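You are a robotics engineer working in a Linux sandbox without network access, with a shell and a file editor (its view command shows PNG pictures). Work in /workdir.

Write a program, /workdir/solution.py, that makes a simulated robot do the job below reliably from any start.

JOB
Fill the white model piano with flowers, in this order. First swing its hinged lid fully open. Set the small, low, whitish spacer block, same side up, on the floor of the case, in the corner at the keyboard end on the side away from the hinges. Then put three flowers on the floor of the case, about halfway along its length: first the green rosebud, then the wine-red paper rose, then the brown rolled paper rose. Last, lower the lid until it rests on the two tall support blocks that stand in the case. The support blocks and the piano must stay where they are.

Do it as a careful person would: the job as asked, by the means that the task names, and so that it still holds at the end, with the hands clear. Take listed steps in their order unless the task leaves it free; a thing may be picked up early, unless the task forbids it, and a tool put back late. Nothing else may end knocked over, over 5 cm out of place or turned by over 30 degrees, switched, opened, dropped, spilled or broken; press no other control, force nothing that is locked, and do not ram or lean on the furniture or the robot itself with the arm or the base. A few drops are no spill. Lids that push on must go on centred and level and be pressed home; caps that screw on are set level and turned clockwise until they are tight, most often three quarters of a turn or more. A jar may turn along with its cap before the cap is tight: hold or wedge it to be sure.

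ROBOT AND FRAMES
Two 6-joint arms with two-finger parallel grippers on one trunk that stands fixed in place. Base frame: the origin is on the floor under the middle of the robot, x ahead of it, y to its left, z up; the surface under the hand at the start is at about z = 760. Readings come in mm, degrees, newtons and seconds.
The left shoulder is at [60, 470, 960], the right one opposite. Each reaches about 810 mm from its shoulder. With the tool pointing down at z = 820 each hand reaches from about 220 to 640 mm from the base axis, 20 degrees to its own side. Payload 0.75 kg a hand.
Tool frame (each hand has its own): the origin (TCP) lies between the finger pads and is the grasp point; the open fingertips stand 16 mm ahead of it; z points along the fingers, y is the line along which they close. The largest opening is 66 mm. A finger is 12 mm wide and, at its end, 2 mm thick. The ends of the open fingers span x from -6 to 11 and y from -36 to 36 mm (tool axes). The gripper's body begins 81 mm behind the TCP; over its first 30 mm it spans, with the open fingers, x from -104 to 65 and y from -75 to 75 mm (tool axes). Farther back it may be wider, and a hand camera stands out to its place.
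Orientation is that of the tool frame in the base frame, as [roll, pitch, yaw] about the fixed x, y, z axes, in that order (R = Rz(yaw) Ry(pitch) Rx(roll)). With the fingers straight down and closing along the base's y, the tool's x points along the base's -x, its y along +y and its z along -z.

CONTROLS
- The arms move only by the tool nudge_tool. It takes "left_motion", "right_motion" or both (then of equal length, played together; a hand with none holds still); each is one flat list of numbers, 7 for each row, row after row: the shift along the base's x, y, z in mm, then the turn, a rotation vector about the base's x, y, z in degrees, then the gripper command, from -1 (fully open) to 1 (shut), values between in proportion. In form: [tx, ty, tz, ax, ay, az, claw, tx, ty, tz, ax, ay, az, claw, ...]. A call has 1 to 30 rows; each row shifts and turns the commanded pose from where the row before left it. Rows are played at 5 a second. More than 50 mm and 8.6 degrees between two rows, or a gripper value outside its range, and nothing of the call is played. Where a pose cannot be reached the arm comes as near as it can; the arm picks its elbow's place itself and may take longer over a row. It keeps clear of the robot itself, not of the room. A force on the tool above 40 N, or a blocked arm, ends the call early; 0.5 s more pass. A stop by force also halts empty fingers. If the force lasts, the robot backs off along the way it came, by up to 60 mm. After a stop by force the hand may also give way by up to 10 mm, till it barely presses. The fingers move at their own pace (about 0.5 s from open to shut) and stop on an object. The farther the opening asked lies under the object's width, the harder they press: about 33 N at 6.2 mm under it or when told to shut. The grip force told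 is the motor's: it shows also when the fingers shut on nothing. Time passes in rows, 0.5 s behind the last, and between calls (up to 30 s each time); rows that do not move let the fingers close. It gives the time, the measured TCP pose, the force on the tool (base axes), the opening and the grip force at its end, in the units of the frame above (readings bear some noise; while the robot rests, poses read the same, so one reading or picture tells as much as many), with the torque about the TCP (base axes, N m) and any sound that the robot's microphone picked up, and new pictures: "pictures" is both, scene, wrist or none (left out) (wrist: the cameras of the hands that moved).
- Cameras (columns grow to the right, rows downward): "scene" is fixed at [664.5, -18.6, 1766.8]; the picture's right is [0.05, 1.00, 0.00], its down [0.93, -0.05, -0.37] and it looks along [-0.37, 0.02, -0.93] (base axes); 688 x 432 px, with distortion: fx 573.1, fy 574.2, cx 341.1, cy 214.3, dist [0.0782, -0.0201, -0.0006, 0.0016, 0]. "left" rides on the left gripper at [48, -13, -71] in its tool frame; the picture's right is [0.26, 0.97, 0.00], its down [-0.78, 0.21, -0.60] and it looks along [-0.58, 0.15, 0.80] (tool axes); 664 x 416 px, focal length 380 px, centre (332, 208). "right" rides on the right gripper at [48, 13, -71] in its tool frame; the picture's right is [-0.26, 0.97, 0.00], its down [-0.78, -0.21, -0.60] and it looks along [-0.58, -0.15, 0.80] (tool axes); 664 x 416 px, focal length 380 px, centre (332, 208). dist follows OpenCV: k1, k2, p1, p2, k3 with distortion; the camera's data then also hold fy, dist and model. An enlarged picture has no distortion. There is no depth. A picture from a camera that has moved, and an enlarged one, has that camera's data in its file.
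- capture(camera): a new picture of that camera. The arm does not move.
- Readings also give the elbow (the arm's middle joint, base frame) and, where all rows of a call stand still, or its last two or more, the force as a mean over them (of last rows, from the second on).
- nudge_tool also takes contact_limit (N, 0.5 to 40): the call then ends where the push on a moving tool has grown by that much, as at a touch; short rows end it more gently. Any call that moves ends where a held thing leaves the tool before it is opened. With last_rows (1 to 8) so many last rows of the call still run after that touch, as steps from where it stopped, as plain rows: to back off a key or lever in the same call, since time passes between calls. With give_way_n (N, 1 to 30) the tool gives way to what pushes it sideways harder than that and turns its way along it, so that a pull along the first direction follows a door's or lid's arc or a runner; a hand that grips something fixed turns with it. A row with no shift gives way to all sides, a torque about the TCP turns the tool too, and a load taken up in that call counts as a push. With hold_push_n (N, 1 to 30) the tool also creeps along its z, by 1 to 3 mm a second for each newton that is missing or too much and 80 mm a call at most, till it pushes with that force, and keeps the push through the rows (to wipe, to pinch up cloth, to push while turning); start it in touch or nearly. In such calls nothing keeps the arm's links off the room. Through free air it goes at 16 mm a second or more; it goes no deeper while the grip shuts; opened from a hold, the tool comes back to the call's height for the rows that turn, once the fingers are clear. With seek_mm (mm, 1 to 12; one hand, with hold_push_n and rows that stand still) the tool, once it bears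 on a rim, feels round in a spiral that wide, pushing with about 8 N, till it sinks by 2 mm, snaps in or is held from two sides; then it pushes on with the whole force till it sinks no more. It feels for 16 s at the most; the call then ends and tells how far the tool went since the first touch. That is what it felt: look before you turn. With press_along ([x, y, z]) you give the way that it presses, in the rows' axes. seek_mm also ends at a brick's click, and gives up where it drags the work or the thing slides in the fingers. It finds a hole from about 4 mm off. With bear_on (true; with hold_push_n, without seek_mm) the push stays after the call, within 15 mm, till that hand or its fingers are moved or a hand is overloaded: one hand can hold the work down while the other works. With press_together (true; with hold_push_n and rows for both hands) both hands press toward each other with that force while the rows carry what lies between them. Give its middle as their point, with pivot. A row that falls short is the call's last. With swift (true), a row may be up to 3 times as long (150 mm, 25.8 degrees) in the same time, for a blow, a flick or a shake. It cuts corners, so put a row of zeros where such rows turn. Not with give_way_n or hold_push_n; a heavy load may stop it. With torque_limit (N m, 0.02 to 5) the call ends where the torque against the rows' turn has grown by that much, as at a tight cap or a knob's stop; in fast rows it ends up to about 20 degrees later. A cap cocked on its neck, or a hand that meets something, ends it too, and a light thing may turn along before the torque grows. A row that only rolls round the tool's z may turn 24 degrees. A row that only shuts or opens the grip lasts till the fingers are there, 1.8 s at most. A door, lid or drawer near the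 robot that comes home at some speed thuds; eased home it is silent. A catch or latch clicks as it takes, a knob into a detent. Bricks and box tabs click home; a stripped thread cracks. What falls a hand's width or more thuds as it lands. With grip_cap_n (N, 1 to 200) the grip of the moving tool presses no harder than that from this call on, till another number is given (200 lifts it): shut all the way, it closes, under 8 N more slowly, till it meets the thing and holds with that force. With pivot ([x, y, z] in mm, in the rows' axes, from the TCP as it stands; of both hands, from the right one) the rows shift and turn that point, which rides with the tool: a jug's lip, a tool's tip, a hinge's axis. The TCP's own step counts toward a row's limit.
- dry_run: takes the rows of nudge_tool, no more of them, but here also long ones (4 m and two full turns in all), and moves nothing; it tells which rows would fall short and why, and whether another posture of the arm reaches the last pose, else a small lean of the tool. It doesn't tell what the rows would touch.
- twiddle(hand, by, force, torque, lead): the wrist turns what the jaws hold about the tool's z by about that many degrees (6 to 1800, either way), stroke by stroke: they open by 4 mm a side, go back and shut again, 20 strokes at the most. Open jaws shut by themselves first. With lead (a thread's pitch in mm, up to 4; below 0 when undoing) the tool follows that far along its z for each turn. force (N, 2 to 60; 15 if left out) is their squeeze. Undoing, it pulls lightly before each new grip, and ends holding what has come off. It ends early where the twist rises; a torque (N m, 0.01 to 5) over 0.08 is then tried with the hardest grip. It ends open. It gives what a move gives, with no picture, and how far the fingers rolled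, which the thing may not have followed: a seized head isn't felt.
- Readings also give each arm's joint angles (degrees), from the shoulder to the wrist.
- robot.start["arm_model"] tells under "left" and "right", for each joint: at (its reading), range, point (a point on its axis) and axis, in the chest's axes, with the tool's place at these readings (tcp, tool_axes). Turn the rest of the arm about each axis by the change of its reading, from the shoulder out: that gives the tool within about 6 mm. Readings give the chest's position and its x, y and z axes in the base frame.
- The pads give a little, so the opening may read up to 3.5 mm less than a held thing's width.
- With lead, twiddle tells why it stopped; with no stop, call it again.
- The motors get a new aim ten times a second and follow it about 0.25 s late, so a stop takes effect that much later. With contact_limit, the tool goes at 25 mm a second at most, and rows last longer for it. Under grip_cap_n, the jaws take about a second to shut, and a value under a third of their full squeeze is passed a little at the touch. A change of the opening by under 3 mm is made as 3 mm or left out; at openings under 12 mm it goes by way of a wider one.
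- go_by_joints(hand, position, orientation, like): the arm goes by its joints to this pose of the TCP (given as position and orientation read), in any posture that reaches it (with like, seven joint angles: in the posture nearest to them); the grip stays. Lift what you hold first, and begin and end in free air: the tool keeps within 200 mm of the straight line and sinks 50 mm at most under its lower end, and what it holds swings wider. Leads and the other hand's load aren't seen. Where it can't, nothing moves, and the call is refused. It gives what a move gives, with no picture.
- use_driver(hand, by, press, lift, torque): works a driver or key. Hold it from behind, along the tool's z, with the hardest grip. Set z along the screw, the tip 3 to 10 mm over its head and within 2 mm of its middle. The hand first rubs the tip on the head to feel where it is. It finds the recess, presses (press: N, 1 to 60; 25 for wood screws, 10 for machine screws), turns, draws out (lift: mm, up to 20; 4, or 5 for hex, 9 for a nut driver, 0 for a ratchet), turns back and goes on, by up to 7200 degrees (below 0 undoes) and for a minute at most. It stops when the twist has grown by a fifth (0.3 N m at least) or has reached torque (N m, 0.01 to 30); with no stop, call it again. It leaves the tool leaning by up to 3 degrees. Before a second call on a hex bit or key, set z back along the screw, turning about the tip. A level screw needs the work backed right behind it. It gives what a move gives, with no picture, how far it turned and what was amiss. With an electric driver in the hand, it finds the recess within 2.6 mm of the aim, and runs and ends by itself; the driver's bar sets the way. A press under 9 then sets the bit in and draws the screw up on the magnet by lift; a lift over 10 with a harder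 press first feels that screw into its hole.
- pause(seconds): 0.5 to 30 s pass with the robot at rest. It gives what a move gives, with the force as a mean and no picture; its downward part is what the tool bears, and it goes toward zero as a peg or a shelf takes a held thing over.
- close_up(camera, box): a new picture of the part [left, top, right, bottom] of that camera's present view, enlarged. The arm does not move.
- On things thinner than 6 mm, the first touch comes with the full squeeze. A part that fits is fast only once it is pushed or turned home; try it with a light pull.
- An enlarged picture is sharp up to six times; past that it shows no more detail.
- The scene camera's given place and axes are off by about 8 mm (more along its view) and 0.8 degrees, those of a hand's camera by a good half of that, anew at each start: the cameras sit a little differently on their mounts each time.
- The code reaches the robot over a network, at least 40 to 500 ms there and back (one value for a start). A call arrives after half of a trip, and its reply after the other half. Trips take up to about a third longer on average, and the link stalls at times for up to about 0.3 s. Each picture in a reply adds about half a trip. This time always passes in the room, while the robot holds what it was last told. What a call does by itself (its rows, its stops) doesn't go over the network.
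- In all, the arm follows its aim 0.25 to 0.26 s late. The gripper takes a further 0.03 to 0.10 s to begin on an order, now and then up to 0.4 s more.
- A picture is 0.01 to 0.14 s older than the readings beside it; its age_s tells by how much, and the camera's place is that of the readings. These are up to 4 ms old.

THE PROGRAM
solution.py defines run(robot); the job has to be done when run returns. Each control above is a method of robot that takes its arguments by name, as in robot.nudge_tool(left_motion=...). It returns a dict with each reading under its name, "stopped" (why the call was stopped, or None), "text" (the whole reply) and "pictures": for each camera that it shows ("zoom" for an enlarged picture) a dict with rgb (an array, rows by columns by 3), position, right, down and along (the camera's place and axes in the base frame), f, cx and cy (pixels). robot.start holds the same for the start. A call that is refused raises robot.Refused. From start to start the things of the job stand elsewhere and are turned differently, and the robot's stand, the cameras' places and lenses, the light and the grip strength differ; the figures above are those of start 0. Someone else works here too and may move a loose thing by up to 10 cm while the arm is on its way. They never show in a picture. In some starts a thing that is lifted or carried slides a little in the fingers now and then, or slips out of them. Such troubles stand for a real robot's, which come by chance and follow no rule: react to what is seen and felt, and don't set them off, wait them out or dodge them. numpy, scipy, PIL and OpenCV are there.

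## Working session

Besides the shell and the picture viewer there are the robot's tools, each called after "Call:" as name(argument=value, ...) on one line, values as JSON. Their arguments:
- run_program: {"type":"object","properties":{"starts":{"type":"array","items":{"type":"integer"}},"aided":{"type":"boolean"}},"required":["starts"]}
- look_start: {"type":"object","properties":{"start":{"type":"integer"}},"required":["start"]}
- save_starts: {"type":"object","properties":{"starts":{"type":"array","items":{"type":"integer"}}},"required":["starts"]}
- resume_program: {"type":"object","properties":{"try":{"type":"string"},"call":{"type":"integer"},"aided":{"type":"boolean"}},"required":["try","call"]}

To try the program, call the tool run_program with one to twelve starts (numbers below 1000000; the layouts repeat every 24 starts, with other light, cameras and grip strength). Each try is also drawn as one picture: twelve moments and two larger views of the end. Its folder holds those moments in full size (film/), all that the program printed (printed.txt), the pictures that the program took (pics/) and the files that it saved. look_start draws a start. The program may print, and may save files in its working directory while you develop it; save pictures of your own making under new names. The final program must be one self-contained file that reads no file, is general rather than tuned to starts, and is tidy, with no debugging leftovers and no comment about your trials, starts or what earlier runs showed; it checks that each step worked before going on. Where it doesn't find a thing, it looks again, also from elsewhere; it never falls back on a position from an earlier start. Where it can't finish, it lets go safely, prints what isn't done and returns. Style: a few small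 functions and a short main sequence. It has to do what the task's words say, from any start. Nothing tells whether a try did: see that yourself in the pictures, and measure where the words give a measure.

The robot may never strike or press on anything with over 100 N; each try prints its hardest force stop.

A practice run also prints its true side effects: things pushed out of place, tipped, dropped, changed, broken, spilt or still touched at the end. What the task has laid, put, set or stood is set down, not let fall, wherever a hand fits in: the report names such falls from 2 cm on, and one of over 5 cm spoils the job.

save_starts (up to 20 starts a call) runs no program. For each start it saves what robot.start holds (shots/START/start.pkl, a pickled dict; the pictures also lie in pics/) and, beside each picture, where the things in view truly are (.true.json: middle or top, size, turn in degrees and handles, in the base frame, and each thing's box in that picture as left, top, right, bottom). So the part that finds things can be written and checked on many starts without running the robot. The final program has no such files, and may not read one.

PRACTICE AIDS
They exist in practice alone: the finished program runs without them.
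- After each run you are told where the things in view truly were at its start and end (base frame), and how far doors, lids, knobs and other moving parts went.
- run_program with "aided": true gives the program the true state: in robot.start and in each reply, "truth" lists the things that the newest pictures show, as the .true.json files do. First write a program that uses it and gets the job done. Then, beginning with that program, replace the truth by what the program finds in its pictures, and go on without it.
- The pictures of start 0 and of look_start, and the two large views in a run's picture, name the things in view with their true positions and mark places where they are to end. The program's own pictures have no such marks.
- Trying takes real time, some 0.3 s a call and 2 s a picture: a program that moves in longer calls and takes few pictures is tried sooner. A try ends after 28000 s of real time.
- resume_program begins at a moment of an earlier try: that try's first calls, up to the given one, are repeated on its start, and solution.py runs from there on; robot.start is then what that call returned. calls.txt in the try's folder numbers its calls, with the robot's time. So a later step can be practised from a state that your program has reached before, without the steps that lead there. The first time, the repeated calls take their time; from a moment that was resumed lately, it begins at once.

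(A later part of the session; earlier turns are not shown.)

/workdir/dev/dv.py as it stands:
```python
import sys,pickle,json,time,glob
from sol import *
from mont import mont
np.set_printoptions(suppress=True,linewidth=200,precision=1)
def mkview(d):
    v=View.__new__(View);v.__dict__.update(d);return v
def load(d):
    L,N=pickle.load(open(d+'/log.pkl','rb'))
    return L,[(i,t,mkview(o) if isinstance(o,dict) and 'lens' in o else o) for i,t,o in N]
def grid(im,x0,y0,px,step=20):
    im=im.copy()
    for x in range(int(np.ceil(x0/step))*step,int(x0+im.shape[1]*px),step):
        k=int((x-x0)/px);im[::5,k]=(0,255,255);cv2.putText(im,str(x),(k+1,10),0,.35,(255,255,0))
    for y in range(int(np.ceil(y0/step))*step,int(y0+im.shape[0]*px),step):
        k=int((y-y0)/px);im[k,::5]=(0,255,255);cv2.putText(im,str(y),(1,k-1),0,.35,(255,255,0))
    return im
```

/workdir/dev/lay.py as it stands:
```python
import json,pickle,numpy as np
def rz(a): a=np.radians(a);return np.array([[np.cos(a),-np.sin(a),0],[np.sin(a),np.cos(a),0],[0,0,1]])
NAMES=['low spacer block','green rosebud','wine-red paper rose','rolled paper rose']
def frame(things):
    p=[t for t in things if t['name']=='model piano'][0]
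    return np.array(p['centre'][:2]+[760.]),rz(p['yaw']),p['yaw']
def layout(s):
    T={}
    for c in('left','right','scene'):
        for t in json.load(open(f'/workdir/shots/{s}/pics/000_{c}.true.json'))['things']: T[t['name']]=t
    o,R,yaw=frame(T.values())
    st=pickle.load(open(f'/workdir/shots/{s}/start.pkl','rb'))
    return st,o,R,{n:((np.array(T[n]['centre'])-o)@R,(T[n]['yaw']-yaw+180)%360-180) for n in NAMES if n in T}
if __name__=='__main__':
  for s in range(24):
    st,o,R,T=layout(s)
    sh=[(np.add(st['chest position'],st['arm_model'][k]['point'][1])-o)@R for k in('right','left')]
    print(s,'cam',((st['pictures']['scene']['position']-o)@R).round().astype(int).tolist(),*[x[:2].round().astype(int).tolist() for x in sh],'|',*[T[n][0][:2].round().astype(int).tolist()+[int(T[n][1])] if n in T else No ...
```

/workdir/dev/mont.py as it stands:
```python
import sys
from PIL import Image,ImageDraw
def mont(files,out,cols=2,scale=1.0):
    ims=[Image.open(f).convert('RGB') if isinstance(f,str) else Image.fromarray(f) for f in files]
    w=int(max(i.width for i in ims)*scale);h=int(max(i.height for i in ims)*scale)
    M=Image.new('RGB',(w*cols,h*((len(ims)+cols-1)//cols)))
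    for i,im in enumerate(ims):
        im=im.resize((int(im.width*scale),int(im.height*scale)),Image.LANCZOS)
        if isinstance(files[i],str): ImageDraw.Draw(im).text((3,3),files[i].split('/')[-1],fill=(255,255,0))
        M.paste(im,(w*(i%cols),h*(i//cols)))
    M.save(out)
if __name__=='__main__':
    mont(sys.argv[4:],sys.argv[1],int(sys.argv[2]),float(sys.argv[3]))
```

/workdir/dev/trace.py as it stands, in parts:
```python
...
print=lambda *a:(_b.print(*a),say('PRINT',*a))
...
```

View /workdir/runs/053_start200/film.png

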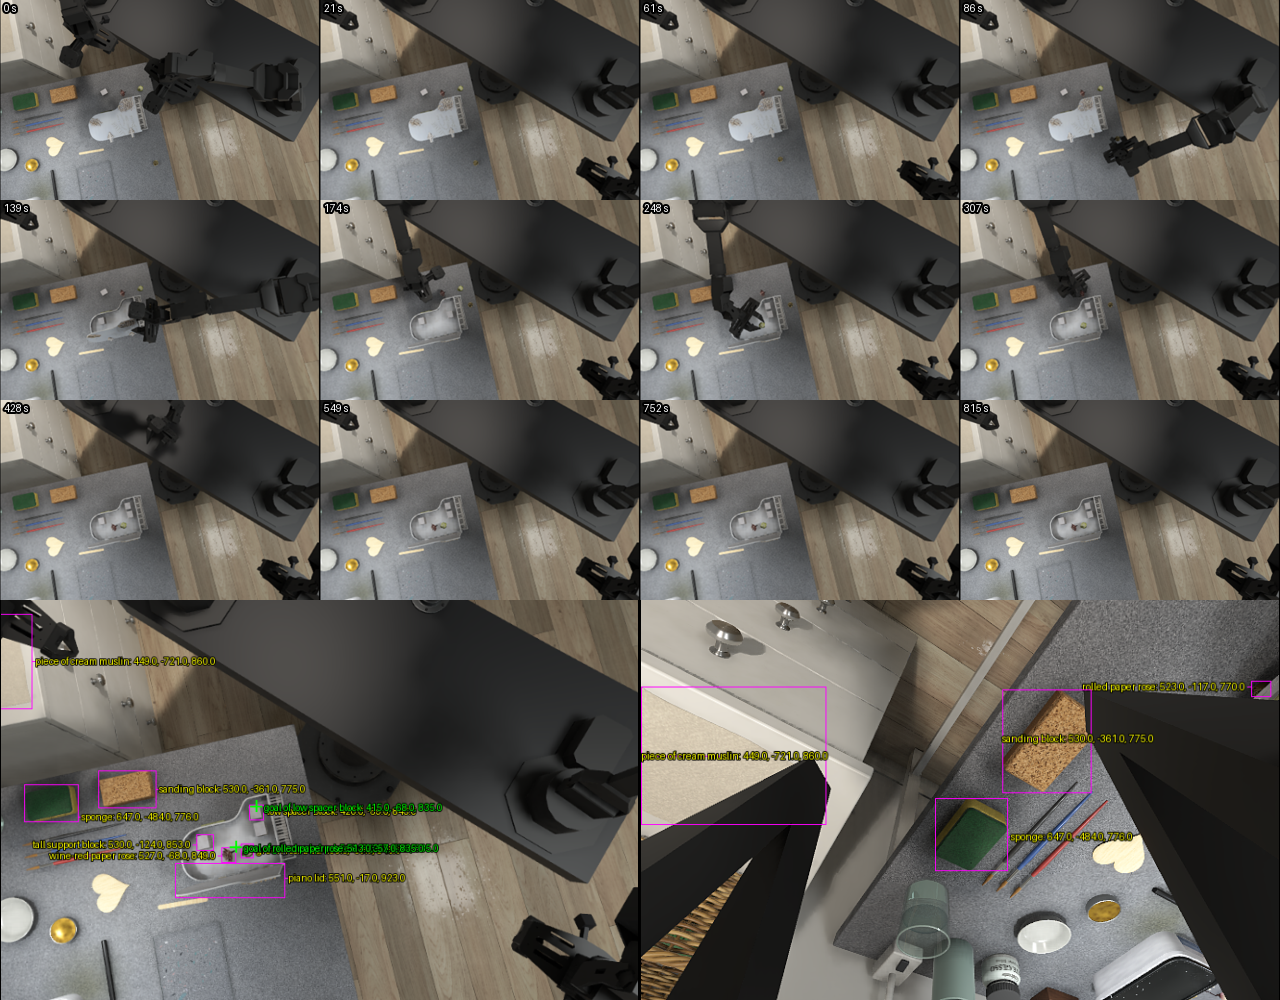

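```bash
cd /workdir && cat src/20_room.py src/40_plan.py
```

```text
# ---------------------------------------------------------------- things and room

# size: length, width and height. hue: redness and yellowness against the ground.
# tips: the fingertips' height in the grasp. squeeze: the grip's force, or None for what bears
# only a touch. parting: how much the fingers open to let go. goal: where it goes.
Kind = namedtuple("Kind", "name size hue tips squeeze parting goal")
SPACER = Kind("spacer block", (28, 23.5, 16), None, 5.3, 10, 7, (41, -55))
BUD = Kind("green rosebud", (26, 26, 26), (0.0, 0.28), 6, 3, 12, (-39, -22))
RED = Kind("wine-red paper rose", (39, 29, 28), (0.25, 0.06), 3.7, None, 9, (-31, 22))
ROLLED = Kind("rolled paper rose", (24, 24, 15), (0.08, 0.23), 5, 4, 9, (-8, -8))
KINDS = (SPACER, BUD, RED, ROLLED)

# Where a thing's middle may end: in the case's corner, or halfway along it.
CORNER, HALFWAY = ((31, -74), (58, -45)), ((-66, -35), (2, 41))

# foot: the point under its middle. yaw: the direction of its length, in degrees.
Thing = namedtuple("Thing", "kind foot yaw")


def in_place(thing):
    """Whether the thing is where it belongs, and low enough there for the shut lid."""
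    (x, y, z), (low, high) = thing.foot, CORNER if thing.kind is SPACER else HALFWAY
    headroom = RIM - FLOOR + (x - HINGE[0]) * np.tan(np.radians(LID_SHUT))
    return z == FLOOR and low[0] < x < high[0] and low[1] < y < high[1] and thing.kind.size[2] < headroom


def behind(foot):
    """Whether a place on the table lies on the hinges' side of the piano."""
    return foot[0] < -10 and foot[2] == 0


def prism(polygon, low, high, step=4.0):
    """Points on the sides of an upright prism."""
    ring = along_outline(np.array(polygon, float), step)[0]
    return np.vstack([at_height(ring, z) for z in np.linspace(high, low, int((high - low) / 14) + 2)])


def rectangle(middle, length, width, yaw=0.0):
    corners = np.array([(-1, -1), (1, -1), (1, 1), (-1, 1)]) * (length, width) / 2
    return middle[:2] + corners @ about_z(np.radians(yaw))[:2, :2].T


def inside(polygon, points):
    """Whether points lie within a polygon, seen from above."""
    x, y, crossings = points[..., 0], points[..., 1], 0
    for (x0, y0), (x1, y1) in zip(polygon, np.roll(polygon, -1, 0)):
        if y0 != y1:
            crossings = crossings + (((y0 > y) != (y1 > y)) & (x < x0 + (y - y0) * (x1 - x0) / (y1 - y0)))
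    return crossings % 2 == 1


def sheet(polygon):
    """Points on a polygon's face and outline."""
    grid = 8 * square_grid(20).reshape(-1, 2)
    return np.vstack([grid[inside(polygon, grid)], along_outline(polygon, 4)[0]])


def piano_points(lid_angle):
    """Points on the case, keyboard, support blocks and lid."""
    outer, normals = along_outline(CASE, 3)
    return np.vstack([
        prism(CASE, UNDERSIDE, RIM, 6), prism(KEYBOARD, UNDERSIDE, FLOOR + 10, 6), prism(PLAQUE, 67, 91, 6),
        *[at_height(outer - WALL * normals, z) for z in (RIM, FLOOR + 10)],
        *[at_height(sheet(part), UNDERSIDE) for part in (CASE, KEYBOARD)],
        *[prism(rectangle(middle, *SUPPORT[:2]), FLOOR + 10, FLOOR + SUPPORT[2]) for middle in SUPPORTS],
        *[HINGE + at_height([*sheet(LID), *HINGE_TABS], face) @ lid_axes(lid_angle).T for face in (0, 6)]])


def off_piano(foot):
    """The shift that takes a thing on the table clear of the piano's side."""
    offsets = at_height(foot - piano_points(LID_SHUT), 0)
    gaps = np.linalg.norm(offsets, axis=1)
    return unit(offsets[gaps < gaps.min() + 20].mean(0)) * max(30 - gaps.min(), 0) * (foot[2] == 0)


def thing_points(thing):
    length, width, height = thing.kind.size
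    if thing.kind is SPACER:
        return prism(rectangle(thing.foot, length, width, thing.yaw), thing.foot[2] + 4, thing.foot[2] + height)
    angles = np.radians(np.arange(0, 360, 15))
    ring = np.c_[length * np.cos(angles), width * np.sin(angles)] / 2
    shell = np.vstack([at_height(ring * size, height * level) for size, level in ((1, 0.3), (1, 0.7), (0.6, 1))])
    return thing.foot + shell @ about_z(np.radians(thing.yaw)).T


# ---------------------------------------------------------------- planning

# A way to hold a thing at a foot: the hand's yaw, lean and opening, its pose and the room round it.
Hold = namedtuple("Hold", "foot yaw lean opening pose room")


def best(options):
    """Of (merit, option) pairs, the option with the most merit; None if there is none."""
    return max(options, key=lambda pair: pair[0], default=(0, None))[1]


def raised(pose, height):
    return pose[0] + height * UP, pose[1]


def drawn_back(pose, distance):
    return pose[0] - distance * pose[1][:, 2], pose[1]


def holding(kind, foot, yaw, lean):
    """The hand's pose when it holds a thing that stands at this foot."""
    axes, middle = hand_axes(yaw, lean), kind.size[2] / 2
    tips = kind.tips + 3 * abs(np.sin(np.radians(lean)))
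    return foot + middle * UP + axes[:, 2] * (middle - tips) / -axes[2, 2], axes


def breadth(kind, twist):
    """How wide a thing is between fingers that are turned by twist from across its length."""
    (length, width, _), sine = kind.size, abs(np.sin(np.radians(twist)))
    return width * np.sqrt(1 - sine ** 2) + length * sine if kind is SPACER else width + (length - width) * sine ** 2


def firmness(kind, twist):
    """How well such fingers hold, up to 1: the block best by its faces, the red rose along its stem."""
    return 1 / (1 + (2.5 * np.sin(np.radians(twist * {SPACER: 2, RED: 1}.get(kind, 0)))) ** 4)


def room_beside(points, foot):
    around = points[(points[:, 2] > foot[2]) & (points[:, 2] < foot[2] + RIM)]
    return np.linalg.norm((around - foot)[:, :2], axis=1).min()


def goal_feet(kind, step):
    feet = at_height(np.add(kind.goal, sorted(step * square_grid(1).reshape(-1, 2), key=np.linalg.norm)), FLOOR)
    return [foot for foot in feet if in_place(Thing(kind, foot, 0))]


def best_grasp(arm, points, thing, lean, straddle, for_case=True):
    """The best way to take a thing with this lean, the fingers wider than it by straddle; or None."""
    options = []
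    for twist in range(0, 360, 90 if thing.kind is SPACER and for_case else 15):
        pose = holding(thing.kind, thing.foot, thing.yaw + twist, lean)
        if arm.reaches(pose, drawn_back(pose, HOVER), raised(pose, 20)):
            joints = arm.solve(*pose)
            opening = breadth(thing.kind, twist) + straddle
            sides = thing.foot + np.outer((-35, 35), pose[1][:, 1])
            bare = thing.foot[2] > 0 or arm.scene.top.holds(sides).all()
            room = min(arm.clearance(points, joints, opening), 2 * AMPLE if bare else AMPLE / 2)
            room = min(room, room * firmness(thing.kind, twist))
            options.append((room - 0.5 * opening * (room > 3) + 40 * (room > 3) - 0.5 * abs(joints[5]),
                            Hold(thing.foot, thing.yaw + twist, lean, opening, pose, room)))
    return best(options)


def best_release(arm, points, kind, feet, lean, opening):
    """The roomiest way to set a thing down at one of these feet, the first if it can; or None."""
    merit, choice = -np.inf, None
    for foot in feet:
        beside = min(room_beside(points, foot) - kind.size[0] / 2 + 2, AMPLE)
        detour = 0.15 * np.linalg.norm(foot - feet[0])
        square = kind is SPACER and foot[2] == FLOOR
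        for yaw in (0, 5, -5) if square else sorted(range(-180, 180, 15), key=abs):
            pose = holding(kind, foot, yaw, lean)
            if beside - detour > merit and arm.reaches(pose, raised(pose, HOVER)):
                room = min(beside, arm.clearance(points, arm.solve(*pose), opening))
                if room - detour > merit:
                    merit, choice = room - detour, Hold(foot, yaw, lean, opening, pose, room)
    return choice


def plan_grasp(arm, points, thing, feet, room=-2):
    """The grasp from which the arm can best set the thing down upright at one of the feet; or None.
    What lies partly under the piano is taken short of its middle."""
    outward = off_piano(thing.foot) / 30
    for straddle, least, short in ((20, 3, 0), (10, 0, 0), (10, 0, 4), (10, -1, 8)):
        options, target = [], thing._replace(foot=thing.foot + short * outward)
        for lean in range(-40, 55, 5):
            grasp = best_grasp(arm, points, target, lean, straddle, feet[0][2] == FLOOR)
            if grasp and grasp.room > least:
                release = best_release(arm, points, thing.kind, feet, lean, grasp.opening - straddle + 7)
                if release and release.room > room:
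                    merit = np.log(grasp.room - min(least, 0)) + 1.5 * np.log(release.room + 3) - (lean / 45) ** 2
                    tried = sum(kind is thing.kind and abs(earlier - lean) <= 10 for kind, earlier in arm.grasps)
                    options.append((merit - 0.3 * tried, grasp))
        if options:
            return best(options)
    return None


def plan_route(arm, points, goal):
    """A path to the goal's joint angles on which the hand stays clear, and a load low."""
    def room(joints):
        offsets = arm.pose(joints)[0] - points
        load = np.maximum(np.hypot(*offsets.T[:2]) - 20, offsets[:, 2] - 7).min() if arm.load else np.inf
        return min(arm.clearance(points, joints, max(arm.opening, arm.width)), load)

    def clear(joints, margin):
        place = arm.pose(joints)[0]
        needed = min(margin, *(gap - 3 + 0.1 * np.linalg.norm(place - end) for end, gap in ends))
        return room(joints) > needed and place[2] > min(30, *(end[2] - 5 for end, _ in ends))

    def detours(joints):
        place, axes = arm.pose(joints)
        homeward = at_height(unit(arm.shoulder - place), 0)
        stops = [arm.solve(at_height(place, z) + back * homeward, axes) for z in (65, 115, 165, 215, 290)
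                 for back in (0, z / 2) if z > place[2] - 25 and not (arm.load and (back or z > 165))]
        return [joints] + [stop for stop in stops if stop is not None]

    def length(stops):
        return (np.abs(np.diff(stops, axis=0)) * (6, 6, 4, 2, 2, 1)).sum()

    ends = [(arm.pose(joints)[0], room(joints)) for joints in (arm.joints, goal)]
    routes = sorted(((arm.joints, a, b, goal) for a in detours(arm.joints) for b in detours(goal)), key=length)
    careful = [(22, ()), (12, ()), (6, ()), (6, (arm.rest,)), (2, ())]
    for margin, extra in [(6, ()), (2, ()), (-4, ())] if arm.load else careful:
        for route in routes:
            stops = (*route[:2], *extra, *route[2:])
            path = [q for a, b in zip(stops, stops[1:]) if a is not b for q in swing(a, b)]
            if all(clear(q, margin) for q in path):
                return path
    raise Trouble(f"the {arm.side} arm has no clear way")


def way_out(grasp):
    """The poses that lift a load out of the case, or off the table and away from the piano."""
    pose = grasp.pose[0] + off_piano(grasp.foot), grasp.pose[1]
    return raised(pose, 6), raised(pose, RISE if grasp.foot[2] else 25)


def stop_at(arm, points, place, joints):
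    """A free pose at this place that keeps the load upright, near these joint angles; or None."""
    options = []
    for yaw in range(0, 360, 15):
        pose = place, hand_axes(yaw, arm.load.lean)
        if arm.reaches(pose):
            room = arm.clearance(points, arm.solve(*pose), 0)
            if room > AMPLE:
                options.append((min(room, 30) / 10 - np.linalg.norm(arm.solve(*pose) - joints), pose))
    return best(options)


def way_round(arm, points, end):
    """Stops that keep a load low over the table, and off the piano for as long as can be."""
    start, first, last = arm.pose()[0], arm.joints, arm.solve(*end)
    if start[2] > FLOOR:
        return []
    entry = np.array([122, 0 if end[0][0] < 20 else end[0][1], end[0][2]]) if end[0][2] > FLOOR else end[0]
    begin, finish, *bearings = (np.arctan2(place[0], -place[1]) for place in (start, entry, *LANE))
    stops = [stop_at(arm, points, place, first + (last - first) * (bearing - begin) / (finish - begin))
             for place, bearing in zip(LANE, bearings) if begin + 0.15 < bearing < finish - 0.15]
    if entry[2] > FLOOR:
        stops.append(stop_at(arm, points, entry, last))
    return [stop for stop in stops if stop]


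def round_lid(angle, gap=0.0):
    """The pose in which the open fingers have the lid's edge between them, over the
    keyboard and near the free corner; the lower one lies by gap under the lid."""
    axes = lid_axes(angle) @ Rotation.from_euler("XY", (75, 220), degrees=True).as_matrix()
    edge = HINGE + lid_axes(angle) @ (LID_WIDTH - 25, LID[0, 1], 0)
    return edge + axes @ (0, LID_JAWS / 2 - gap, 19), axes
```

```bash
cd /workdir && ls runs/053_start200/pics | grep -v zoom | grep png | tr '\n' ' '; echo; awk '$1>=195 && $1<=260' runs/053_start200/calls.txt | awk '{printf "%s:%s:%s ", $1,$2,substr($4,1,3)}'; echo; cat dev/v1.py; cat dev/trace.py; cat dev/show.sh
```

```text
000_left.png 000_right.png 000_scene.png 004_scene.png 043_left.png 045_left.png 049_left.png 074_left.png 084_left.png 088_left.png 091_left.png 119_right.png 122_right.png 124_right.png 133_right.png 136_right.png 146_right.png 156_right.png 158_right.png 170_right.png 252_right.png 254_right.png 255_right.png 257_right.png 258_right.png 268_right.png 275_right.png 278_right.png 303_right.png 310_right.png 332_right.png 336_left.png 339_right.png 342_left.png 346_right.png 348_right.png 372_right.png 395_right.png 399_left.png 402_right.png 404_right.png 407_left.png 411_right.png 433_right.png 455_right.png 
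195:324.4:nud 196:325.3:nud 197:326.2:nud 198:328.0:nud 199:328.9:nud 200:329.7:nud 201:330.6:nud 202:331.5:nud 203:332.3:nud 204:333.2:nud 205:334.1:nud 206:335.0:nud 207:336.9:nud 208:337.8:nud 209:338.6:nud 210:339.5:nud 211:340.3:nud 212:341.2:nud 213:342.0:nud 214:342.9:nud 215:343.8:nud 216:346.2:nud 217:347.1:nud 218:350.0:nud 219:350.9:nud 220:352.4:nud 221:355.8:nud 222:356.7:nud 223:357.9:nud 224:360.7:nud 225:362.8:nud 226:364.0:nud 227:366.9:nud 228:371.6:nud 229:371.7:clo 230:372.0:clo 231:379.5:nud 232:380.4:nud 233:383.2:nud 234:385.7:nud 235:389.9:nud 236:392.4:nud 237:396.4:nud 238:397.3:nud 239:404.4:nud 240:405.3:nud 241:408.6:nud 242:409.8:nud 243:412.7:nud 244:417.0:nud 245:417.1:clo 246:417.4:clo 247:417.7:clo 248:417.9:clo 249:418.2:clo 250:418.5:clo 251:418.8:clo 252:419.1:clo 253:419.4:clo 254:419.8:clo 255:420.1:clo 256:420.5:clo 257:420.8:clo 258:421.1:clo 259:421.4:clo 260:421.7:clo 
from dv import *
L,N=load(glob.glob('../runs/'+sys.argv[1]+'*')[0])
V={i:v for i,t,v in N if t in('wrist','zoom')}
ims=[]
for i in map(int,sys.argv[4:]):
    im=V[i].rgb.copy();cv2.putText(im,str(i),(5,25),0,.9,(255,255,0),2);ims.append(im)
mont(ims,'../view/a.png',int(sys.argv[2]),float(sys.argv[3]))

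# ---- dev trace
print=lambda *a:(_b.print(*a),say('PRINT',*a))
_N={SPACER:'low spacer block',BUD:'green rosebud',RED:'wine-red paper rose',ROLLED:'rolled paper rose'}
def _true(kind):
    for l in _LOG[::-1]:
        for t in l[2].get('truth') or []:
            if t['name']==_N[kind]:
                p=[t for t in _LOG[0][2]['truth'] if t['name']=='model piano'][0]
                return f"TRUE {(np.array(t['centre'])-[*p['centre'][:2],760])@about_z(np.radians(p['yaw']))} tilt {t['tilt']}"
    return ''
def _show(o):
    if isinstance(o,Kind): return o.name[:6]
    if isinstance(o,Thing): return f'{o.foot} {o.yaw:.0f} {_true(o.kind)}'
    if isinstance(o,Hold): return f'{o.foot} yaw {o.yaw:.0f} lean {o.lean} open {o.opening:.0f} room {o.room:.1f}'
    if isinstance(o,Arm): return o.side
    if isinstance(o,(float,np.floating)): return f'{o:.2f}'
    if isinstance(o,(bool,np.bool_,int)) or o is None: return str(o)
    if type(o) is tuple: return ' '.join(map(_show,o))
    return ''
def _trace(f,when=lambda:True):
    def g(*a,**k):
        t=_time.process_time();r=f(*a,**k)
        if when(): say(f.__name__,_show(a),'->',_show(r),f'({_time.process_time()-t:.0f}s)')
        return r
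    return g
import sys as _sys
_from=lambda *n:(lambda:_sys._getframe(2).f_code.co_name in n)
for _n in('find','look_by_hand','free_hand','survey','bring_near'): setattr(Job,_n,_trace(getattr(Job,_n)))
Job.match=_trace(Job.match,_from('close_in'));Arm.find_mount=_trace(Arm.find_mount)
plan_grasp=_trace(plan_grasp,_from('close_in'));best_release=_trace(best_release,_from('set_down'));lid_angle_in=_trace(lid_angle_in)
# show.sh RUNDIRGLOB [from] [to] [all]
cd /workdir; for d in runs/$1; do echo "== $d"; awk -v a=${2:-0} -v b=${3:-9999} '{n=substr($1,2)+0} n>=a&&n<=b' $d/out.txt | { [ -n "$4" ] && cat || grep -v '  move\|  look'; } | grep -v "TEXT \['stop" | sed 's/(right hand)//; s/; the commanded pose is now the measured one//; s/TRUE/T/; s/ (.s)$//; s/  */ /g' | awk '/plan_grasp/{sub(/plan_grasp.*->/,"plan ->")}1' | cut -c1-170; done | grep -v "out of reach" | head -${N:-70}
```

```bash
cd /workdir && cat src/30_arm.py; sed -n 1,75p src/10_base.py
```

```text
# ---------------------------------------------------------------- arms

def forward(q):
    """The hand's pose, seen from the shoulder, at these joint angles."""
    forearm = about_z(q[0]) @ about_y(q[1] + q[2])
    wrist = UPPER_ARM * about_z(q[0]) @ about_y(q[1] + KINK)[:, 2] + FOREARM * forearm[:, 2]
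    axes = forearm @ about_z(q[3]) @ about_y(q[4]) @ about_z(q[5])
    return wrist + axes @ TIP_FROM_WRIST, axes


def inverse(place, axes):
    """The joint angles for a pose seen from the shoulder; a straight arm if it is too far."""
    wrist = place - axes @ TIP_FROM_WRIST
    bend = np.arccos(np.clip((wrist @ wrist - UPPER_ARM ** 2 - FOREARM ** 2)
                             / (2 * UPPER_ARM * FOREARM), -1, 1))
    waist = np.arctan2(wrist[1], wrist[0])
    upper = (np.arctan2(np.hypot(*wrist[:2]), wrist[2])
             - np.arctan2(FOREARM * np.sin(bend), UPPER_ARM + FOREARM * np.cos(bend)))
    rest = (about_z(waist) @ about_y(upper + bend)).T @ axes
    return np.array([waist, upper - KINK, bend + KINK, np.arctan2(rest[1, 2], rest[0, 2]),
                     np.arccos(np.clip(rest[2, 2], -1, 1)), np.arctan2(rest[2, 1], -rest[2, 0])])


def sag(q):
    """How far the arm's weight pulls its joints past their command."""
    forearm = FOREARM * np.sin(q[1] + q[2])
    reach = UPPER_ARM * np.sin(q[1] + KINK) + forearm
    return np.radians([0, 2.7 * reach, 1.5 * forearm, 0, 0, 0]) / 1000


def swing(start, end):
    """A path on which all joints turn evenly."""
    poses = [forward(q) for q in np.linspace(start, end, 9)]
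    rows = max(max(np.linalg.norm(b[0] - a[0]) / 35, np.linalg.norm(turn_vector(b[1] @ a[1].T)) / 0.125)
               for a, b in zip(poses, poses[1:]))
    return list(np.linspace(start, end, int(8 * rows) + 2)[1:])


def claw(opening):
    return 1 - 2 * min(opening, WIDEST) / WIDEST


def fingertip_pixels(views):
    """The inner corners of the open fingertips: the fingers alone are dark in every view."""
    grey = np.max([cv2.cvtColor(view.rgb, cv2.COLOR_RGB2GRAY) for view in views], axis=0)
    grey = cv2.resize(blur(grey, 0.7), None, fx=4, fy=4, interpolation=cv2.INTER_CUBIC)
    dark = (grey < 0.55 * np.median(grey[:len(grey) // 3])).astype(np.uint8)
    outlines = cv2.findContours(dark, cv2.RETR_EXTERNAL, cv2.CHAIN_APPROX_NONE)[0]
    fingers = sorted((o[:, 0] for o in sorted(outlines, key=cv2.contourArea)[-2:]),
                     key=lambda o: o[:, 0].mean())
    corners = [o[np.argmax(o @ (inward, -1))] for o, inward in zip(fingers, (0.8, -0.8))]
    return (np.array(corners) + 0.5) / 4 - 0.5


class Arm:
    """One arm, with a model of how its true pose differs from its readings."""

    # Spread of: joint offsets, the shoulder's shift and turn, the camera's shift and turn.
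    DOUBT = np.r_[[0.05] * 6, [12] * 3, [0.008] * 3, [1.0] * 3, [0.008] * 3]

    def __init__(self, robot, side):
        self.robot, self.side = robot, side
        self.shoulder_in_base = np.add(robot.start["chest position"],
                                       robot.start["arm_model"][side]["point"][1])
        self.shoulder, self.axes, self.scene = self.shoulder_in_base, np.eye(3), None
        self.errors, self.sightings = np.zeros(len(self.DOUBT)), []
        self.read(robot.start)
        self.first_joints = self.aim = self.joints
        self.opening, self.load, self.grasps, self.calibrated = WIDEST, None, [], False
        camera, (place, axes) = View(robot.start["pictures"][side]), self.pose()
        self.mount, self.mount_axes = (camera.place - place) @ axes, camera.axes @ axes
        self.rest = inverse(np.array([300, -0.06 * self.shoulder[1], 140]), hand_axes(180))

    def read(self, reply):
        axes = Rotation.from_euler("xyz", reply[self.side + "_orientation"], degrees=True).as_matrix()
        tip = reply[self.side + "_position"] + axes @ TIP_FROM_TCP
        self.joints = inverse(tip - self.shoulder_in_base, axes)
        self.width = reply[self.side + "_width"]

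    def enter(self, scene):
        """From now on, work in the piano's frame."""
        self.shoulder = scene.base_place + scene.base_axes @ self.shoulder_in_base
        self.axes, self.scene = scene.base_axes, scene

    def pose(self, joints=None, errors=None):
        e = self.errors if errors is None else errors
        place, axes = forward((self.joints if joints is None else joints) + e[:6])
        base = self.axes @ turn(e[9:12])
        return self.shoulder + e[6:9] + base @ place, base @ axes

    def solve(self, place, axes, spare=0.0):
        """The joint readings that give this pose, or None if it is out of reach."""
        e = self.errors
        base = self.axes @ turn(e[9:12])
        joints = inverse((place - self.shoulder - e[6:9]) @ base, base.T @ axes) - e[:6]
        return joints if ((JOINT_LOW + spare < joints) & (joints < JOINT_HIGH - spare)).all() else None

    def reaches(self, *poses):
        return all(self.solve(*pose, spare=0.04 if self.load else 0.07) is not None for pose in poses)

    def clearance(self, points, joints, opening):
        """The least distance from the hand and forearm to the points or the table,
        or to the stand as the robot reckons it from its readings."""
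        (place, axes), (read_place, read_axes) = self.pose(joints), forward(joints)
        x, y, back = np.vstack([(points - place) @ axes, (STAND - self.shoulder_in_base - read_place) @ read_axes]).T
        y, back = np.abs(y), -back
        gaps = [np.max([opening / 2 - y, (y - opening / 2 - 2 - np.minimum(0.45 * back, 25)) * 0.91, -back,
                        (x - 5 - 0.3 * back) * 0.95, (-x - 5 - 0.38 * back) * 0.93, back - 90], 0).min()]
        for x0, x1, half, near, far in HAND_BOXES:
            gaps.append(np.max([x0 - x, x - x1, y - half, near - back, back - far], 0).min())
            gaps.append(place[2] + min(x0 * axes[2, 0], x1 * axes[2, 0])
                        - half * abs(axes[2, 1]) - near * axes[2, 2])
        forearm = self.axes @ about_z(joints[0]) @ about_y(joints[1] + joints[2])[:, 2]
        offsets = points - place + axes @ TIP_FROM_WRIST
        offsets -= np.clip(offsets @ forearm, -FOREARM, 0)[:, None] * forearm
        return min(*gaps, np.linalg.norm(offsets, axis=1).min() - 45)

    def camera(self, joints, errors):
        place, axes = self.pose(joints, errors)
        return (place + axes @ (self.mount + errors[12:15]),
                self.mount_axes @ (axes @ turn(errors[15:18])).T)

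    def view_at(self, joints):
        """The hand's first picture, with the pose that its camera has at these joint readings."""
        return View(self.robot.start["pictures"][self.side], *self.camera(joints, self.errors))

    def learn(self, view, joints):
        """Find the view's true pose on the table's map and refit the arm's errors."""
        if not self.scene.table.register(view, (0,) if self.sightings else (0, -4, 4, -8, 8)):
            return False
        self.sightings.append((joints, view.place, view.axes))
        self.refit()
        return True

    def refit(self):
        def misfit(errors):
            parts = [errors / self.DOUBT]
            for age, (q, true_place, true_axes) in enumerate(self.sightings[:-25:-1]):
                place, axes = self.camera(q, errors)
                skew = axes.T @ true_axes
                twist = (skew - skew.T)[(2, 0, 1), (1, 2, 0)] / 2
                parts.append(np.r_[place - true_place, 300 * twist] * (2.5 if age == 0 else 1.2))
            return np.concatenate(parts)

        self.errors = least_squares(misfit, self.errors, x_scale=self.DOUBT, loss="soft_l1",
                                    f_scale=3, max_nfev=15).x

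    def look(self):
        """A picture from the hand's camera, with its true pose."""
        picture = self.grip(self.opening, pictures="wrist")["pictures"][self.side]
        view = View(picture, *self.camera(self.joints, self.errors))
        self.learn(view, self.joints)
        return view

    def find_mount(self, views):
        """Measure where the camera sits from where it shows the open fingertips."""
        rays = at_height(fingertip_pixels(views), 1) @ np.linalg.inv(views[0].lens).T @ self.mount_axes
        across = [np.eye(3) - np.outer(ray, ray) / (ray @ ray) for ray in rays]
        corners = [(5, -self.width / 2, 0), (5, self.width / 2, 0)]
        mount, misfit = np.linalg.lstsq(np.vstack(across), np.concatenate(
            [a @ corner for a, corner in zip(across, corners)]), rcond=None)[:2]
        if misfit.sum() > 2 or np.linalg.norm(mount - self.mount) > 25:
            return False
        self.mount = mount
        self.refit()
        return True

    def send(self, rows, **options):
        reply = self.robot.nudge_tool(**{self.side + "_motion": np.ravel(rows).tolist()}, **options)
        self.read(reply)
        if reply["stopped"]:
            self.aim = self.joints + sag(self.joints) - sag(self.rest)
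        return reply

    def grip(self, *openings, **options):
        """Work the fingers through these openings, the arm at rest."""
        self.opening = openings[-1]
        return self.send([[0] * 6 + [claw(opening)] for opening in openings], **options)

    def squeeze(self):
        return np.mean([self.grip(self.opening)[self.side + "_grasp_force"] for _ in range(8)])

    def pinch(self, width, pose):
        """Tap a frail thing with ever narrower fingers, till they hold it lightly, also off the ground."""
        for opening in np.arange(width, 19, -0.6):
            self.grip(opening + 4, opening + 4, opening, grip_cap_n=200)
            if self.squeeze() > 0.36 and abs(self.width - opening) < 0.8:
                self.slide(raised(pose, 8), step=4)
                if self.squeeze() > 0.25:
                    return
                self.settle(pose, 1.3)

    def holds(self):
        """Whether the load is between the fingers. A mere touch tells nothing: then it looks."""
        kind = self.load.kind
        if not 0.5 * kind.size[1] < self.width < np.hypot(*kind.size[:2]) + 1:
            return False
        return bool(kind.squeeze) or red_at(self.look(), drawn_back(self.pose(), 8)[0])

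    def check_load(self):
        if not self.holds():
            raise Trouble(f"the {self.load.kind.name} is not in the {self.side} hand")

    def let_go(self):
        self.grip(*[self.width + self.load.kind.parting] * 2)
        self.load = None

    def follow(self, path):
        """Go through these joint readings. The command runs ahead of each moving joint
        by its friction, and comes back at the end so that the arm does not creep on."""
        path = np.array([self.joints, *path])
        ways = list(accumulate(np.diff(path, axis=0) / 0.002, lambda a, b: np.clip(a + b, -1, 1), initial=0))
        aims = list(path[1:] + JOINT_SLACK * ways[1:])
        poses = [forward(q - sag(q)) for q in [self.aim, *aims, *aims[-1:] * 3, path[-1]]]
        rows = []
        for (p0, axes0), (p1, axes1) in zip(poses, poses[1:]):
            row = np.r_[p1 - p0 - (axes1 - axes0) @ TIP_FROM_TCP,
                        np.degrees(turn_vector(axes1 @ axes0.T))]
            parts = int(max(np.linalg.norm(row[:3]) / 49, np.linalg.norm(row[3:]) / 8.5)) + 1
            rows += [np.r_[row / parts, claw(self.opening)]] * parts
        for first in range(0, len(rows), 30):
            stopped = self.send(rows[first:first + 30])["stopped"]
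            if stopped:
                raise Trouble(f"the {self.side} arm was stopped: {stopped}")
        short = (path[-1] - self.joints) * (1 - 0.4 * np.abs(ways[-1]))
        self.aim = self.joints + np.clip(short, -JOINT_SLACK - 0.005, JOINT_SLACK + 0.005)

    def slide(self, *poses, step=10.0):
        """Go in straight lines through these poses."""
        path = []
        for (p0, axes0), (p1, axes1) in zip((self.pose(), *poses), poses):
            spin = turn_vector(axes1 @ axes0.T)
            for t in np.linspace(0, 1, int(np.linalg.norm(p1 - p0) / step) + 2)[1:]:
                path.append(self.solve(p0 + t * (p1 - p0), turn(t * spin) @ axes0))
        if any(joints is None for joints in path):
            raise Trouble(f"the {self.side} arm cannot reach its goal")
        self.follow(path)

    def settle(self, pose, within):
        """Correct the hand's pose: roughly with the whole arm, which moves in jerks, then with the wrist alone."""
        for tries in range(6):
            place, axes = self.pose()
            x, y, depth = off = (pose[0] - place) @ axes
            if tries > 1 and np.linalg.norm(off) > 12:
                raise Trouble(f"the {self.side} hand does not get to its goal")
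            if abs(depth) > 2 * within + 0.5 or np.hypot(x, y) > 7:
                self.slide(pose)
            elif np.hypot(x, y) > within:
                swivelled = axes @ turn(np.array([-y, x, 0]) / TIP_FROM_WRIST[2])
                self.slide((place + (swivelled - axes) @ TIP_FROM_WRIST, swivelled))


"""Fill the model piano with flowers.

All places are in the piano's frame, in mm: the origin lies on the table under
the piano's middle, x points away from the hinges, y from the keyboard to the
tail and z up. The scene camera finds that frame from the lid's outline and maps
the table's grain. Each hand finds its true pose from that grain and learns from
it how its readings err. A hand's pose is that of the point between its fingertips.
"""
from collections import namedtuple
from functools import partial
from itertools import accumulate, islice, product

import cv2
import numpy as np
from scipy.ndimage import map_coordinates
from scipy.optimize import differential_evolution, least_squares
from scipy.spatial.transform import Rotation

# The piano's shape. The lid's outline is given as (distance from the hinge, y).
HINGE = np.array([-78.3, 0.0, 97.0])
UNDERSIDE, FLOOR, RIM = 43.0, 75.0, 97.0
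LID_SHUT, LID_OPEN, LID_WIDTH = 12.0, 96.0, 152.6
LID = np.array([
    (0, -88.3), (152.6, -88.3), (152.6, -48), (151.5, -42), (148, -35.5), (142, -30),
    (133, -24), (124, -17), (118, -10), (115, -4), (114, 3), (114, 60), (113, 72),
    (110, 84), (105, 95), (98, 104), (90, 111), (80, 115), (68, 117.5), (53, 118.3),
    (40, 117), (28, 113.5), (17, 107), (8, 98), (2.5, 88), (0.3, 78)])
HINGE_TABS = [(-15, -55), (-15, -43), (-15, 37), (-15, 49)]
CASE, WALL = LID + HINGE[:2], 3.3
KEYBOARD = np.array([(-77, -117), (75, -117), (75, -88), (-77, -88)])
PLAQUE = np.array([(36, 13), (40, 13), (40, 63), (36, 63)])
SUPPORTS, SUPPORT = [(2.3, -58.7), (2.3, 62.2)], (28.0, 23.5, 36.0)

# The robot's build.
TABLE_IN_BASE = 760.0
UPPER_ARM, FOREARM, KINK = 305.85, 300.0, np.radians(11.23)
TIP_FROM_TCP = np.array([3.3, 0.0, 16.0])
TIP_FROM_WRIST = TIP_FROM_TCP + [0, 0, 199.7]
WIDEST = 66.0
# The hand's body: from and to along its x, half width, from and to behind the fingertips.
HAND_BOXES = [(-33, 33, 75, 87, 115), (-107, 0, 25, 95, 140), (0, 62, 35, 80, 120), (-35, 35, 35, 87, 260)]
# Points on the front of the robot's stand, in the base frame.
STAND = np.mgrid[194:195, -400:400:12, 835:896:20].reshape(3, -1).T
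JOINT_LOW = np.radians([-110, -40, 36, -110, 14, -168])
JOINT_HIGH = np.radians([110, 68.5, 150, 110, 120, 168])
JOINT_SLACK = np.radians([0.1, 1.08, 0.35, 0.06, 0.14, 0.08])

# Handling: the distance from which a hand looks before it closes in, the room that is ample
# round it, how high a load passes over the case's floor, and the opening that swings the lid.
HOVER, AMPLE, RISE, LID_JAWS = 45.0, 9.0, 34.0, 31.0
# The way on which loads pass round the keyboard.
LANE = np.array([(-125, -145, 30), (-50, -148, 30), (35, -148, 30), (122, -140, 30)], float)

# The maps of the table: a fine one of its grain and a coarse one of its top.
CELL, MAP_CORNER, MAP_SIZE = 0.6, np.array([-450.0, -240.0]), (1280, 960)
TOP_CELL, TOP_CORNER, TOP_SIZE = 3.0, np.array([-480.0, -345.0]), (300, 240)
UP = np.array([0.0, 0.0, 1.0])


class Trouble(Exception):
    """A step did not work."""


# ---------------------------------------------------------------- geometry

def unit(vector):
    return vector / np.linalg.norm(vector)


def turn(vector):
    return cv2.Rodrigues(np.asarray(vector, float))[0]


def turn_vector(matrix):
    return Rotation.from_matrix(matrix).as_rotvec()
```

```bash
cd /workdir/dev && cat > pv.py <<'E'
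# pv.py RUN cols scale names... : montage of a clean run's pictures -> view/a.png
from dv import *
d=glob.glob('../runs/'+sys.argv[1]+'*')[0]
ims=[]
for n in sys.argv[4:]:
    f=glob.glob(f'{d}/pics/{int(n):03d}_*.png')[0]
    im=cv2.imread(f)[...,::-1].copy();im=cv2.resize(im,(664,416));cv2.putText(im,n,(5,25),0,.9,(255,255,0),2);ims.append(im)
mont(ims,'../view/a.png',int(sys.argv[2]),float(sys.argv[3]))
E
python3 pv.py 053_start200 3 0.65 268 275 278 303 310 332 346 348 372; awk '$1>=228 && $1<=246' ../runs/053_start200/calls.txt | cut -c1-200 | tr '\n' ';'; cat ../runs/053_start200/pics/278_right.json | head -c 600
```

```text
228 371.6 s nudge_tool;229 371.7 s close_up;230 372.0 s close_up;231 379.5 s nudge_tool;232 380.4 s nudge_tool;233 383.2 s nudge_tool;234 385.7 s nudge_tool;235 389.9 s nudge_tool;236 392.4 s nudge_tool;237 396.4 s nudge_tool;238 397.3 s nudge_tool;239 404.4 s nudge_tool;240 405.3 s nudge_tool;241 408.6 s nudge_tool;242 409.8 s nudge_tool;243 412.7 s nudge_tool;244 417.0 s nudge_tool;245 417.1 s close_up;246 417.4 s close_up;{"position": [332.8, -202.4, 934.3], "right": [-0.5173, 0.8497, 0.1015], "down": [0.4333, 0.1578, 0.8873], "along": [0.738, 0.503, -0.4498], "f": 379.6, "cx": 332.0, "cy": 208.0, "age_s": 0.044}
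```

View /workdir/view/a.png

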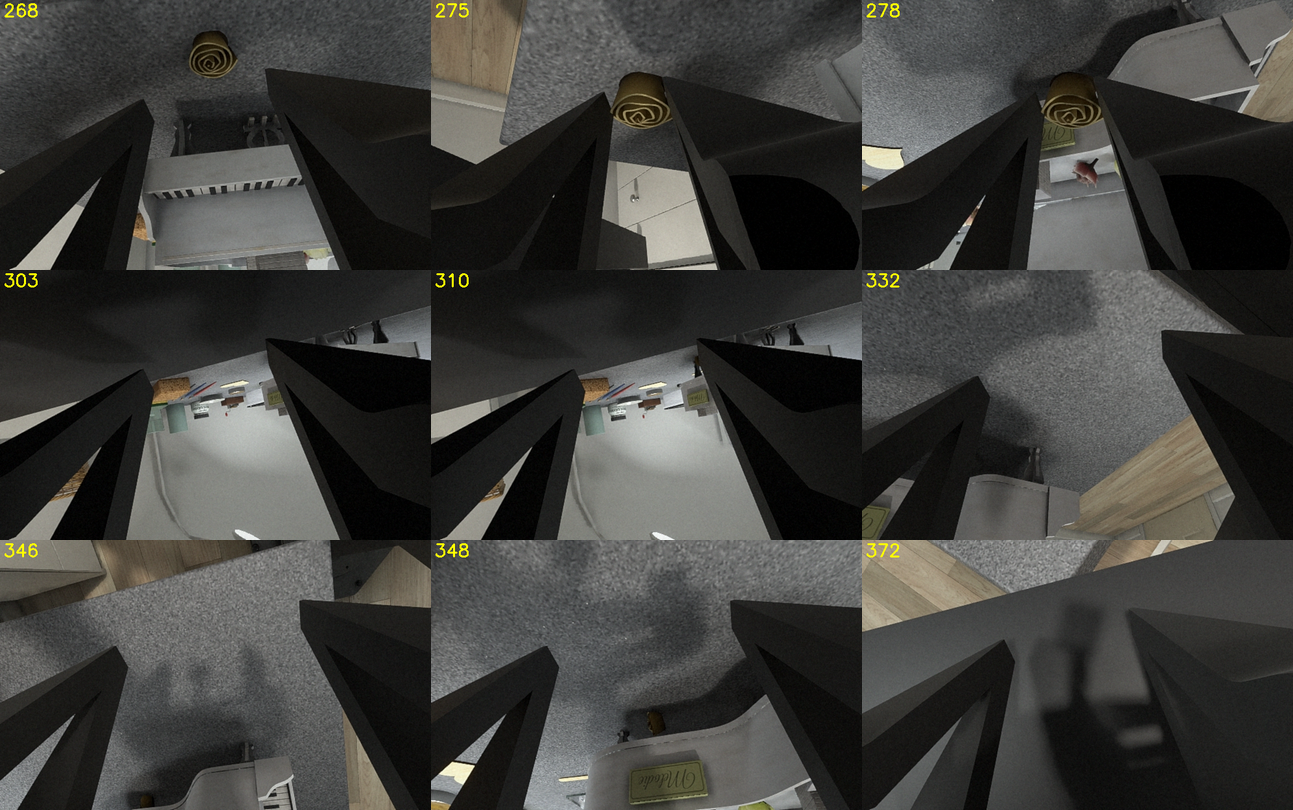

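```bash
cd /workdir/dev; cat m2.sh; cat mock.py; cat fm.py; python3 - <<'E'
import pickle
s=pickle.load(open('../shots/12/start.pkl','rb'))
print(s['arm_model']['left']['range'],s['arm_model']['left']['point'][:2],s['arm_model']['right']['point'][:2])
E
```

```text
cd /workdir; python3 dev/build.py dev/trace.py; cd dev; export OMP_NUM_THREADS=1 OPENBLAS_NUM_THREADS=1
python3 mock.py "list($1)[::2]" $2 >/tmp/a1 2>&1 & python3 mock.py "list($1)[1::2]" $2 >/tmp/a2 2>&1; wait
if grep -q Error /tmp/a1 /tmp/a2; then grep -h -m1 -B7 Error /tmp/a1 /tmp/a2 | cut -c1-200 | head -9; else cat /tmp/a1 /tmp/a2 | sort -n | cut -c1-330 | head -40; fi
"""kinematic mock: tests the planning on all layouts (no pictures)"""
import sol,sys,traceback
from dv import *
from lay import layout,NAMES
from types import SimpleNamespace as NS
class Rob:
    class Refused(Exception): pass
_enter=Arm.enter
def go(s,seed=None,verbose=False,fixed=None):
    st,o,R,T=layout(s);rob=Rob();rob.start=st;out=[];rows=[0]
    W={k:Thing(k,at_height(T[n][0],0),T[n][1]+(90 if k is RED else 0)) for k,n in zip(KINDS,NAMES)}
    edge=(np.array([488,-78,760.])-o)@R+[237,-177,0]
    if seed is not None and seed<1000:
        rng=np.random.default_rng(seed);k=KINDS[rng.integers(4)]
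        while 1:
            a=rng.uniform(0,7);f=W[k].foot+rng.uniform(50,100)*np.array([np.cos(a),np.sin(a),0])
            if f[0]<edge[0]-15 and f[1]>edge[1]+12 and not inside(CASE,f) and room_beside(piano_points(12),f)>4 and all(np.linalg.norm(f-t.foot)>40 for t in W.values() if t.kind is not k): break
        W[k]=Thing(k,f,rng.uniform(0,360));out.append(f'MOVED {k.name[:5]} {f[:2].round()}')
    if fixed: W.update(fixed)
    whole=View(st['pictures']['scene']);whole.place,whole.axes=(whole.place-o)@R,whole.axes@R
    top=NS(holds=lambda p:(p[...,0]<edge[0])&(p[...,1]>edge[1]),bare_round=lambda p:np.minimum(edge[0]-p[...,0],p[...,1]-edge[1]))
    sol.Scene=lambda r:NS(base_place=-o@R,base_axes=R.T,level=lambda v:0,tiles=[],top=top,whole=whole,look_at=lambda *a:whole)
    expo=[0,0,0]
    def follow(a,path):
        if getattr(a,'held',0):
            P=np.array([a.pose(q)[0] for q in [a.joints,*path]]);d=np.linalg.norm(np.diff(P,axis=0),axis=1);P=P[1:]
            expo[0]+=d[top.bare_round(P)<15].sum();expo[1]+=d[inside(CASE*1.1,P)&(P[:,2]>FLOOR+52)].sum();expo[2]=max(expo[2],P[:,2].max())
            if P[:,2].max()>135 or top.bare_round(P).min()<10: out.append(f'HIGH{a.pose()[0].round().astype(int).tolist()}{P[-1].round().astype(int).tolist()} {P[:,2].max():.0f} e{top.bare_round(P).min():.0f}')
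        a.joints=path[-1];rows[0]+=len(path)+7;a.width=a.opening or a.width
    def grip(a,*ops,**k):
        op=ops[-1];a.opening=a.width=op;p=a.pose()[0]
        if op==0:
            k=min(W,key=lambda k:np.linalg.norm(W[k].foot-p));a.width={SPACER:23,BUD:21,RED:27,ROLLED:23}[k];a.held=k
            if k is SPACER and abs(a.pose()[1][:,1]@about_z(np.radians(W[k].yaw))[:,0])>.7: a.width=27.5
        elif getattr(a,'held',0): W[a.held]=Thing(a.held,at_height(p,FLOOR*(p[2]>50)),np.degrees(np.arctan2(*a.pose()[1][1::-1,0])));a.held=None
    Arm.pinch=lambda a,w,p:grip(a,0);sol.red_at=lambda *a:True
    Arm.follow,Arm.grip=follow,grip
    rng2=np.random.default_rng(seed or s)
    def enter(a,sc): _enter(a,sc);a.errors[:6]=np.radians(rng2.normal(0,(.3,.7,.7,2.5,3,2.5)))
    Arm.enter=enter
    Arm.look=lambda a:(a.sightings.append(0),NS(place=a.camera(a.joints,a.errors)[0]))[1];Arm.learn=lambda a,*x:a.sightings.append(0);Arm.find_mount=lambda *a:True
    Job.match=lambda j,v,k,f:(1.,W[k]) if np.abs(W[k].foot-f).max()<40 else (0.,None)
    sol.lid_angle_in=lambda v:sys._getframe(1).f_locals['self'].lid
    sol.print=lambda *a:out.append('!!'+' '.join(map(str,a)))
    def pg(*a,**k):
        r=plan_grasp(*a,**k)
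        if sys._getframe(1).f_code.co_name=='close_in' and r: out.append(f'{a[2].kind.name[0]}{r.lean:3d} {r.room:2.0f}')
        return r
    def br(*a):
        r=best_release(*a)
        if sys._getframe(1).f_code.co_name=='set_down' and r: out.append(f'>{r.room:2.0f}'+('' if r.foot[2] else str(r.foot[:2].astype(int)))+' |')
        return r
    sol.plan_grasp,sol.best_release=pg,br
    t=time.time()
    try: sol.run(rob)
    except Exception: out.append(traceback.format_exc()[-600:])
    if verbose or any(x.startswith('!!') or 'Error' in x for x in out): print(s,seed,*dict.fromkeys(out) if not verbose else out,np.round(expo).astype(int).tolist(),rows[0]//5,'s cpu',round(time.time()-t),flush=True)
if __name__=='__main__':
    for s in eval(sys.argv[1]): go(s%24,s if s>23 else None,s<24 or len(sys.argv)>2)
"""feasibility map near the piano: fm.py kindidx yaw"""
import mock,sol
from dv import *
def fm(robot):
    job=Job(robot);job.survey();job.lid=LID_OPEN;k=KINDS[int(sys.argv[1])]
    job.things={q:Thing(q,at_height(q.goal,FLOOR),0) for q in KINDS[:KINDS.index(k)]}
    pts=job.obstacles([k]);out=[]
    for y in range(70,-140,-20):
        line=f'{y:5d} '
        for yaw in eval(sys.argv[2]):
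            x0=max(x for x in range(0,80) if inside(CASE,np.array([x,y])) or inside(KEYBOARD,np.array([x,max(y,-110)])))
            for d in range(0,50,6):
                t=Thing(k,np.array([x0+d,y,0.]),yaw)
                g=plan_grasp(job.main,pts,t,goal_feet(k))
                c='.' if not g else '0' if g.room<1 else str(min(9,int(g.room)))
                if not g:
                    g=plan_grasp(job.main,pts,t,[np.array([150.,0,0])]);c=c if not g else 'abcdefghij'[int(np.clip(g.room/firmness(k,g.yaw-yaw),0,9))]
                line+=c
            line+='  '
        print(line)
sol.run=fm;mock.go(0,None,True)
[[-175.0, 175.0], [-104.0, 70.0], [0.0, 0.0], [2.0, 178.0], [-175.0, 175.0], [-105.0, 126.0], [-175.0, 175.0]] [[60.0, 470.0, -48.0], [60.0, 470.0, 0.0]] [[60.0, -470.0, -48.1], [60.0, -470.0, 0.0]]
```

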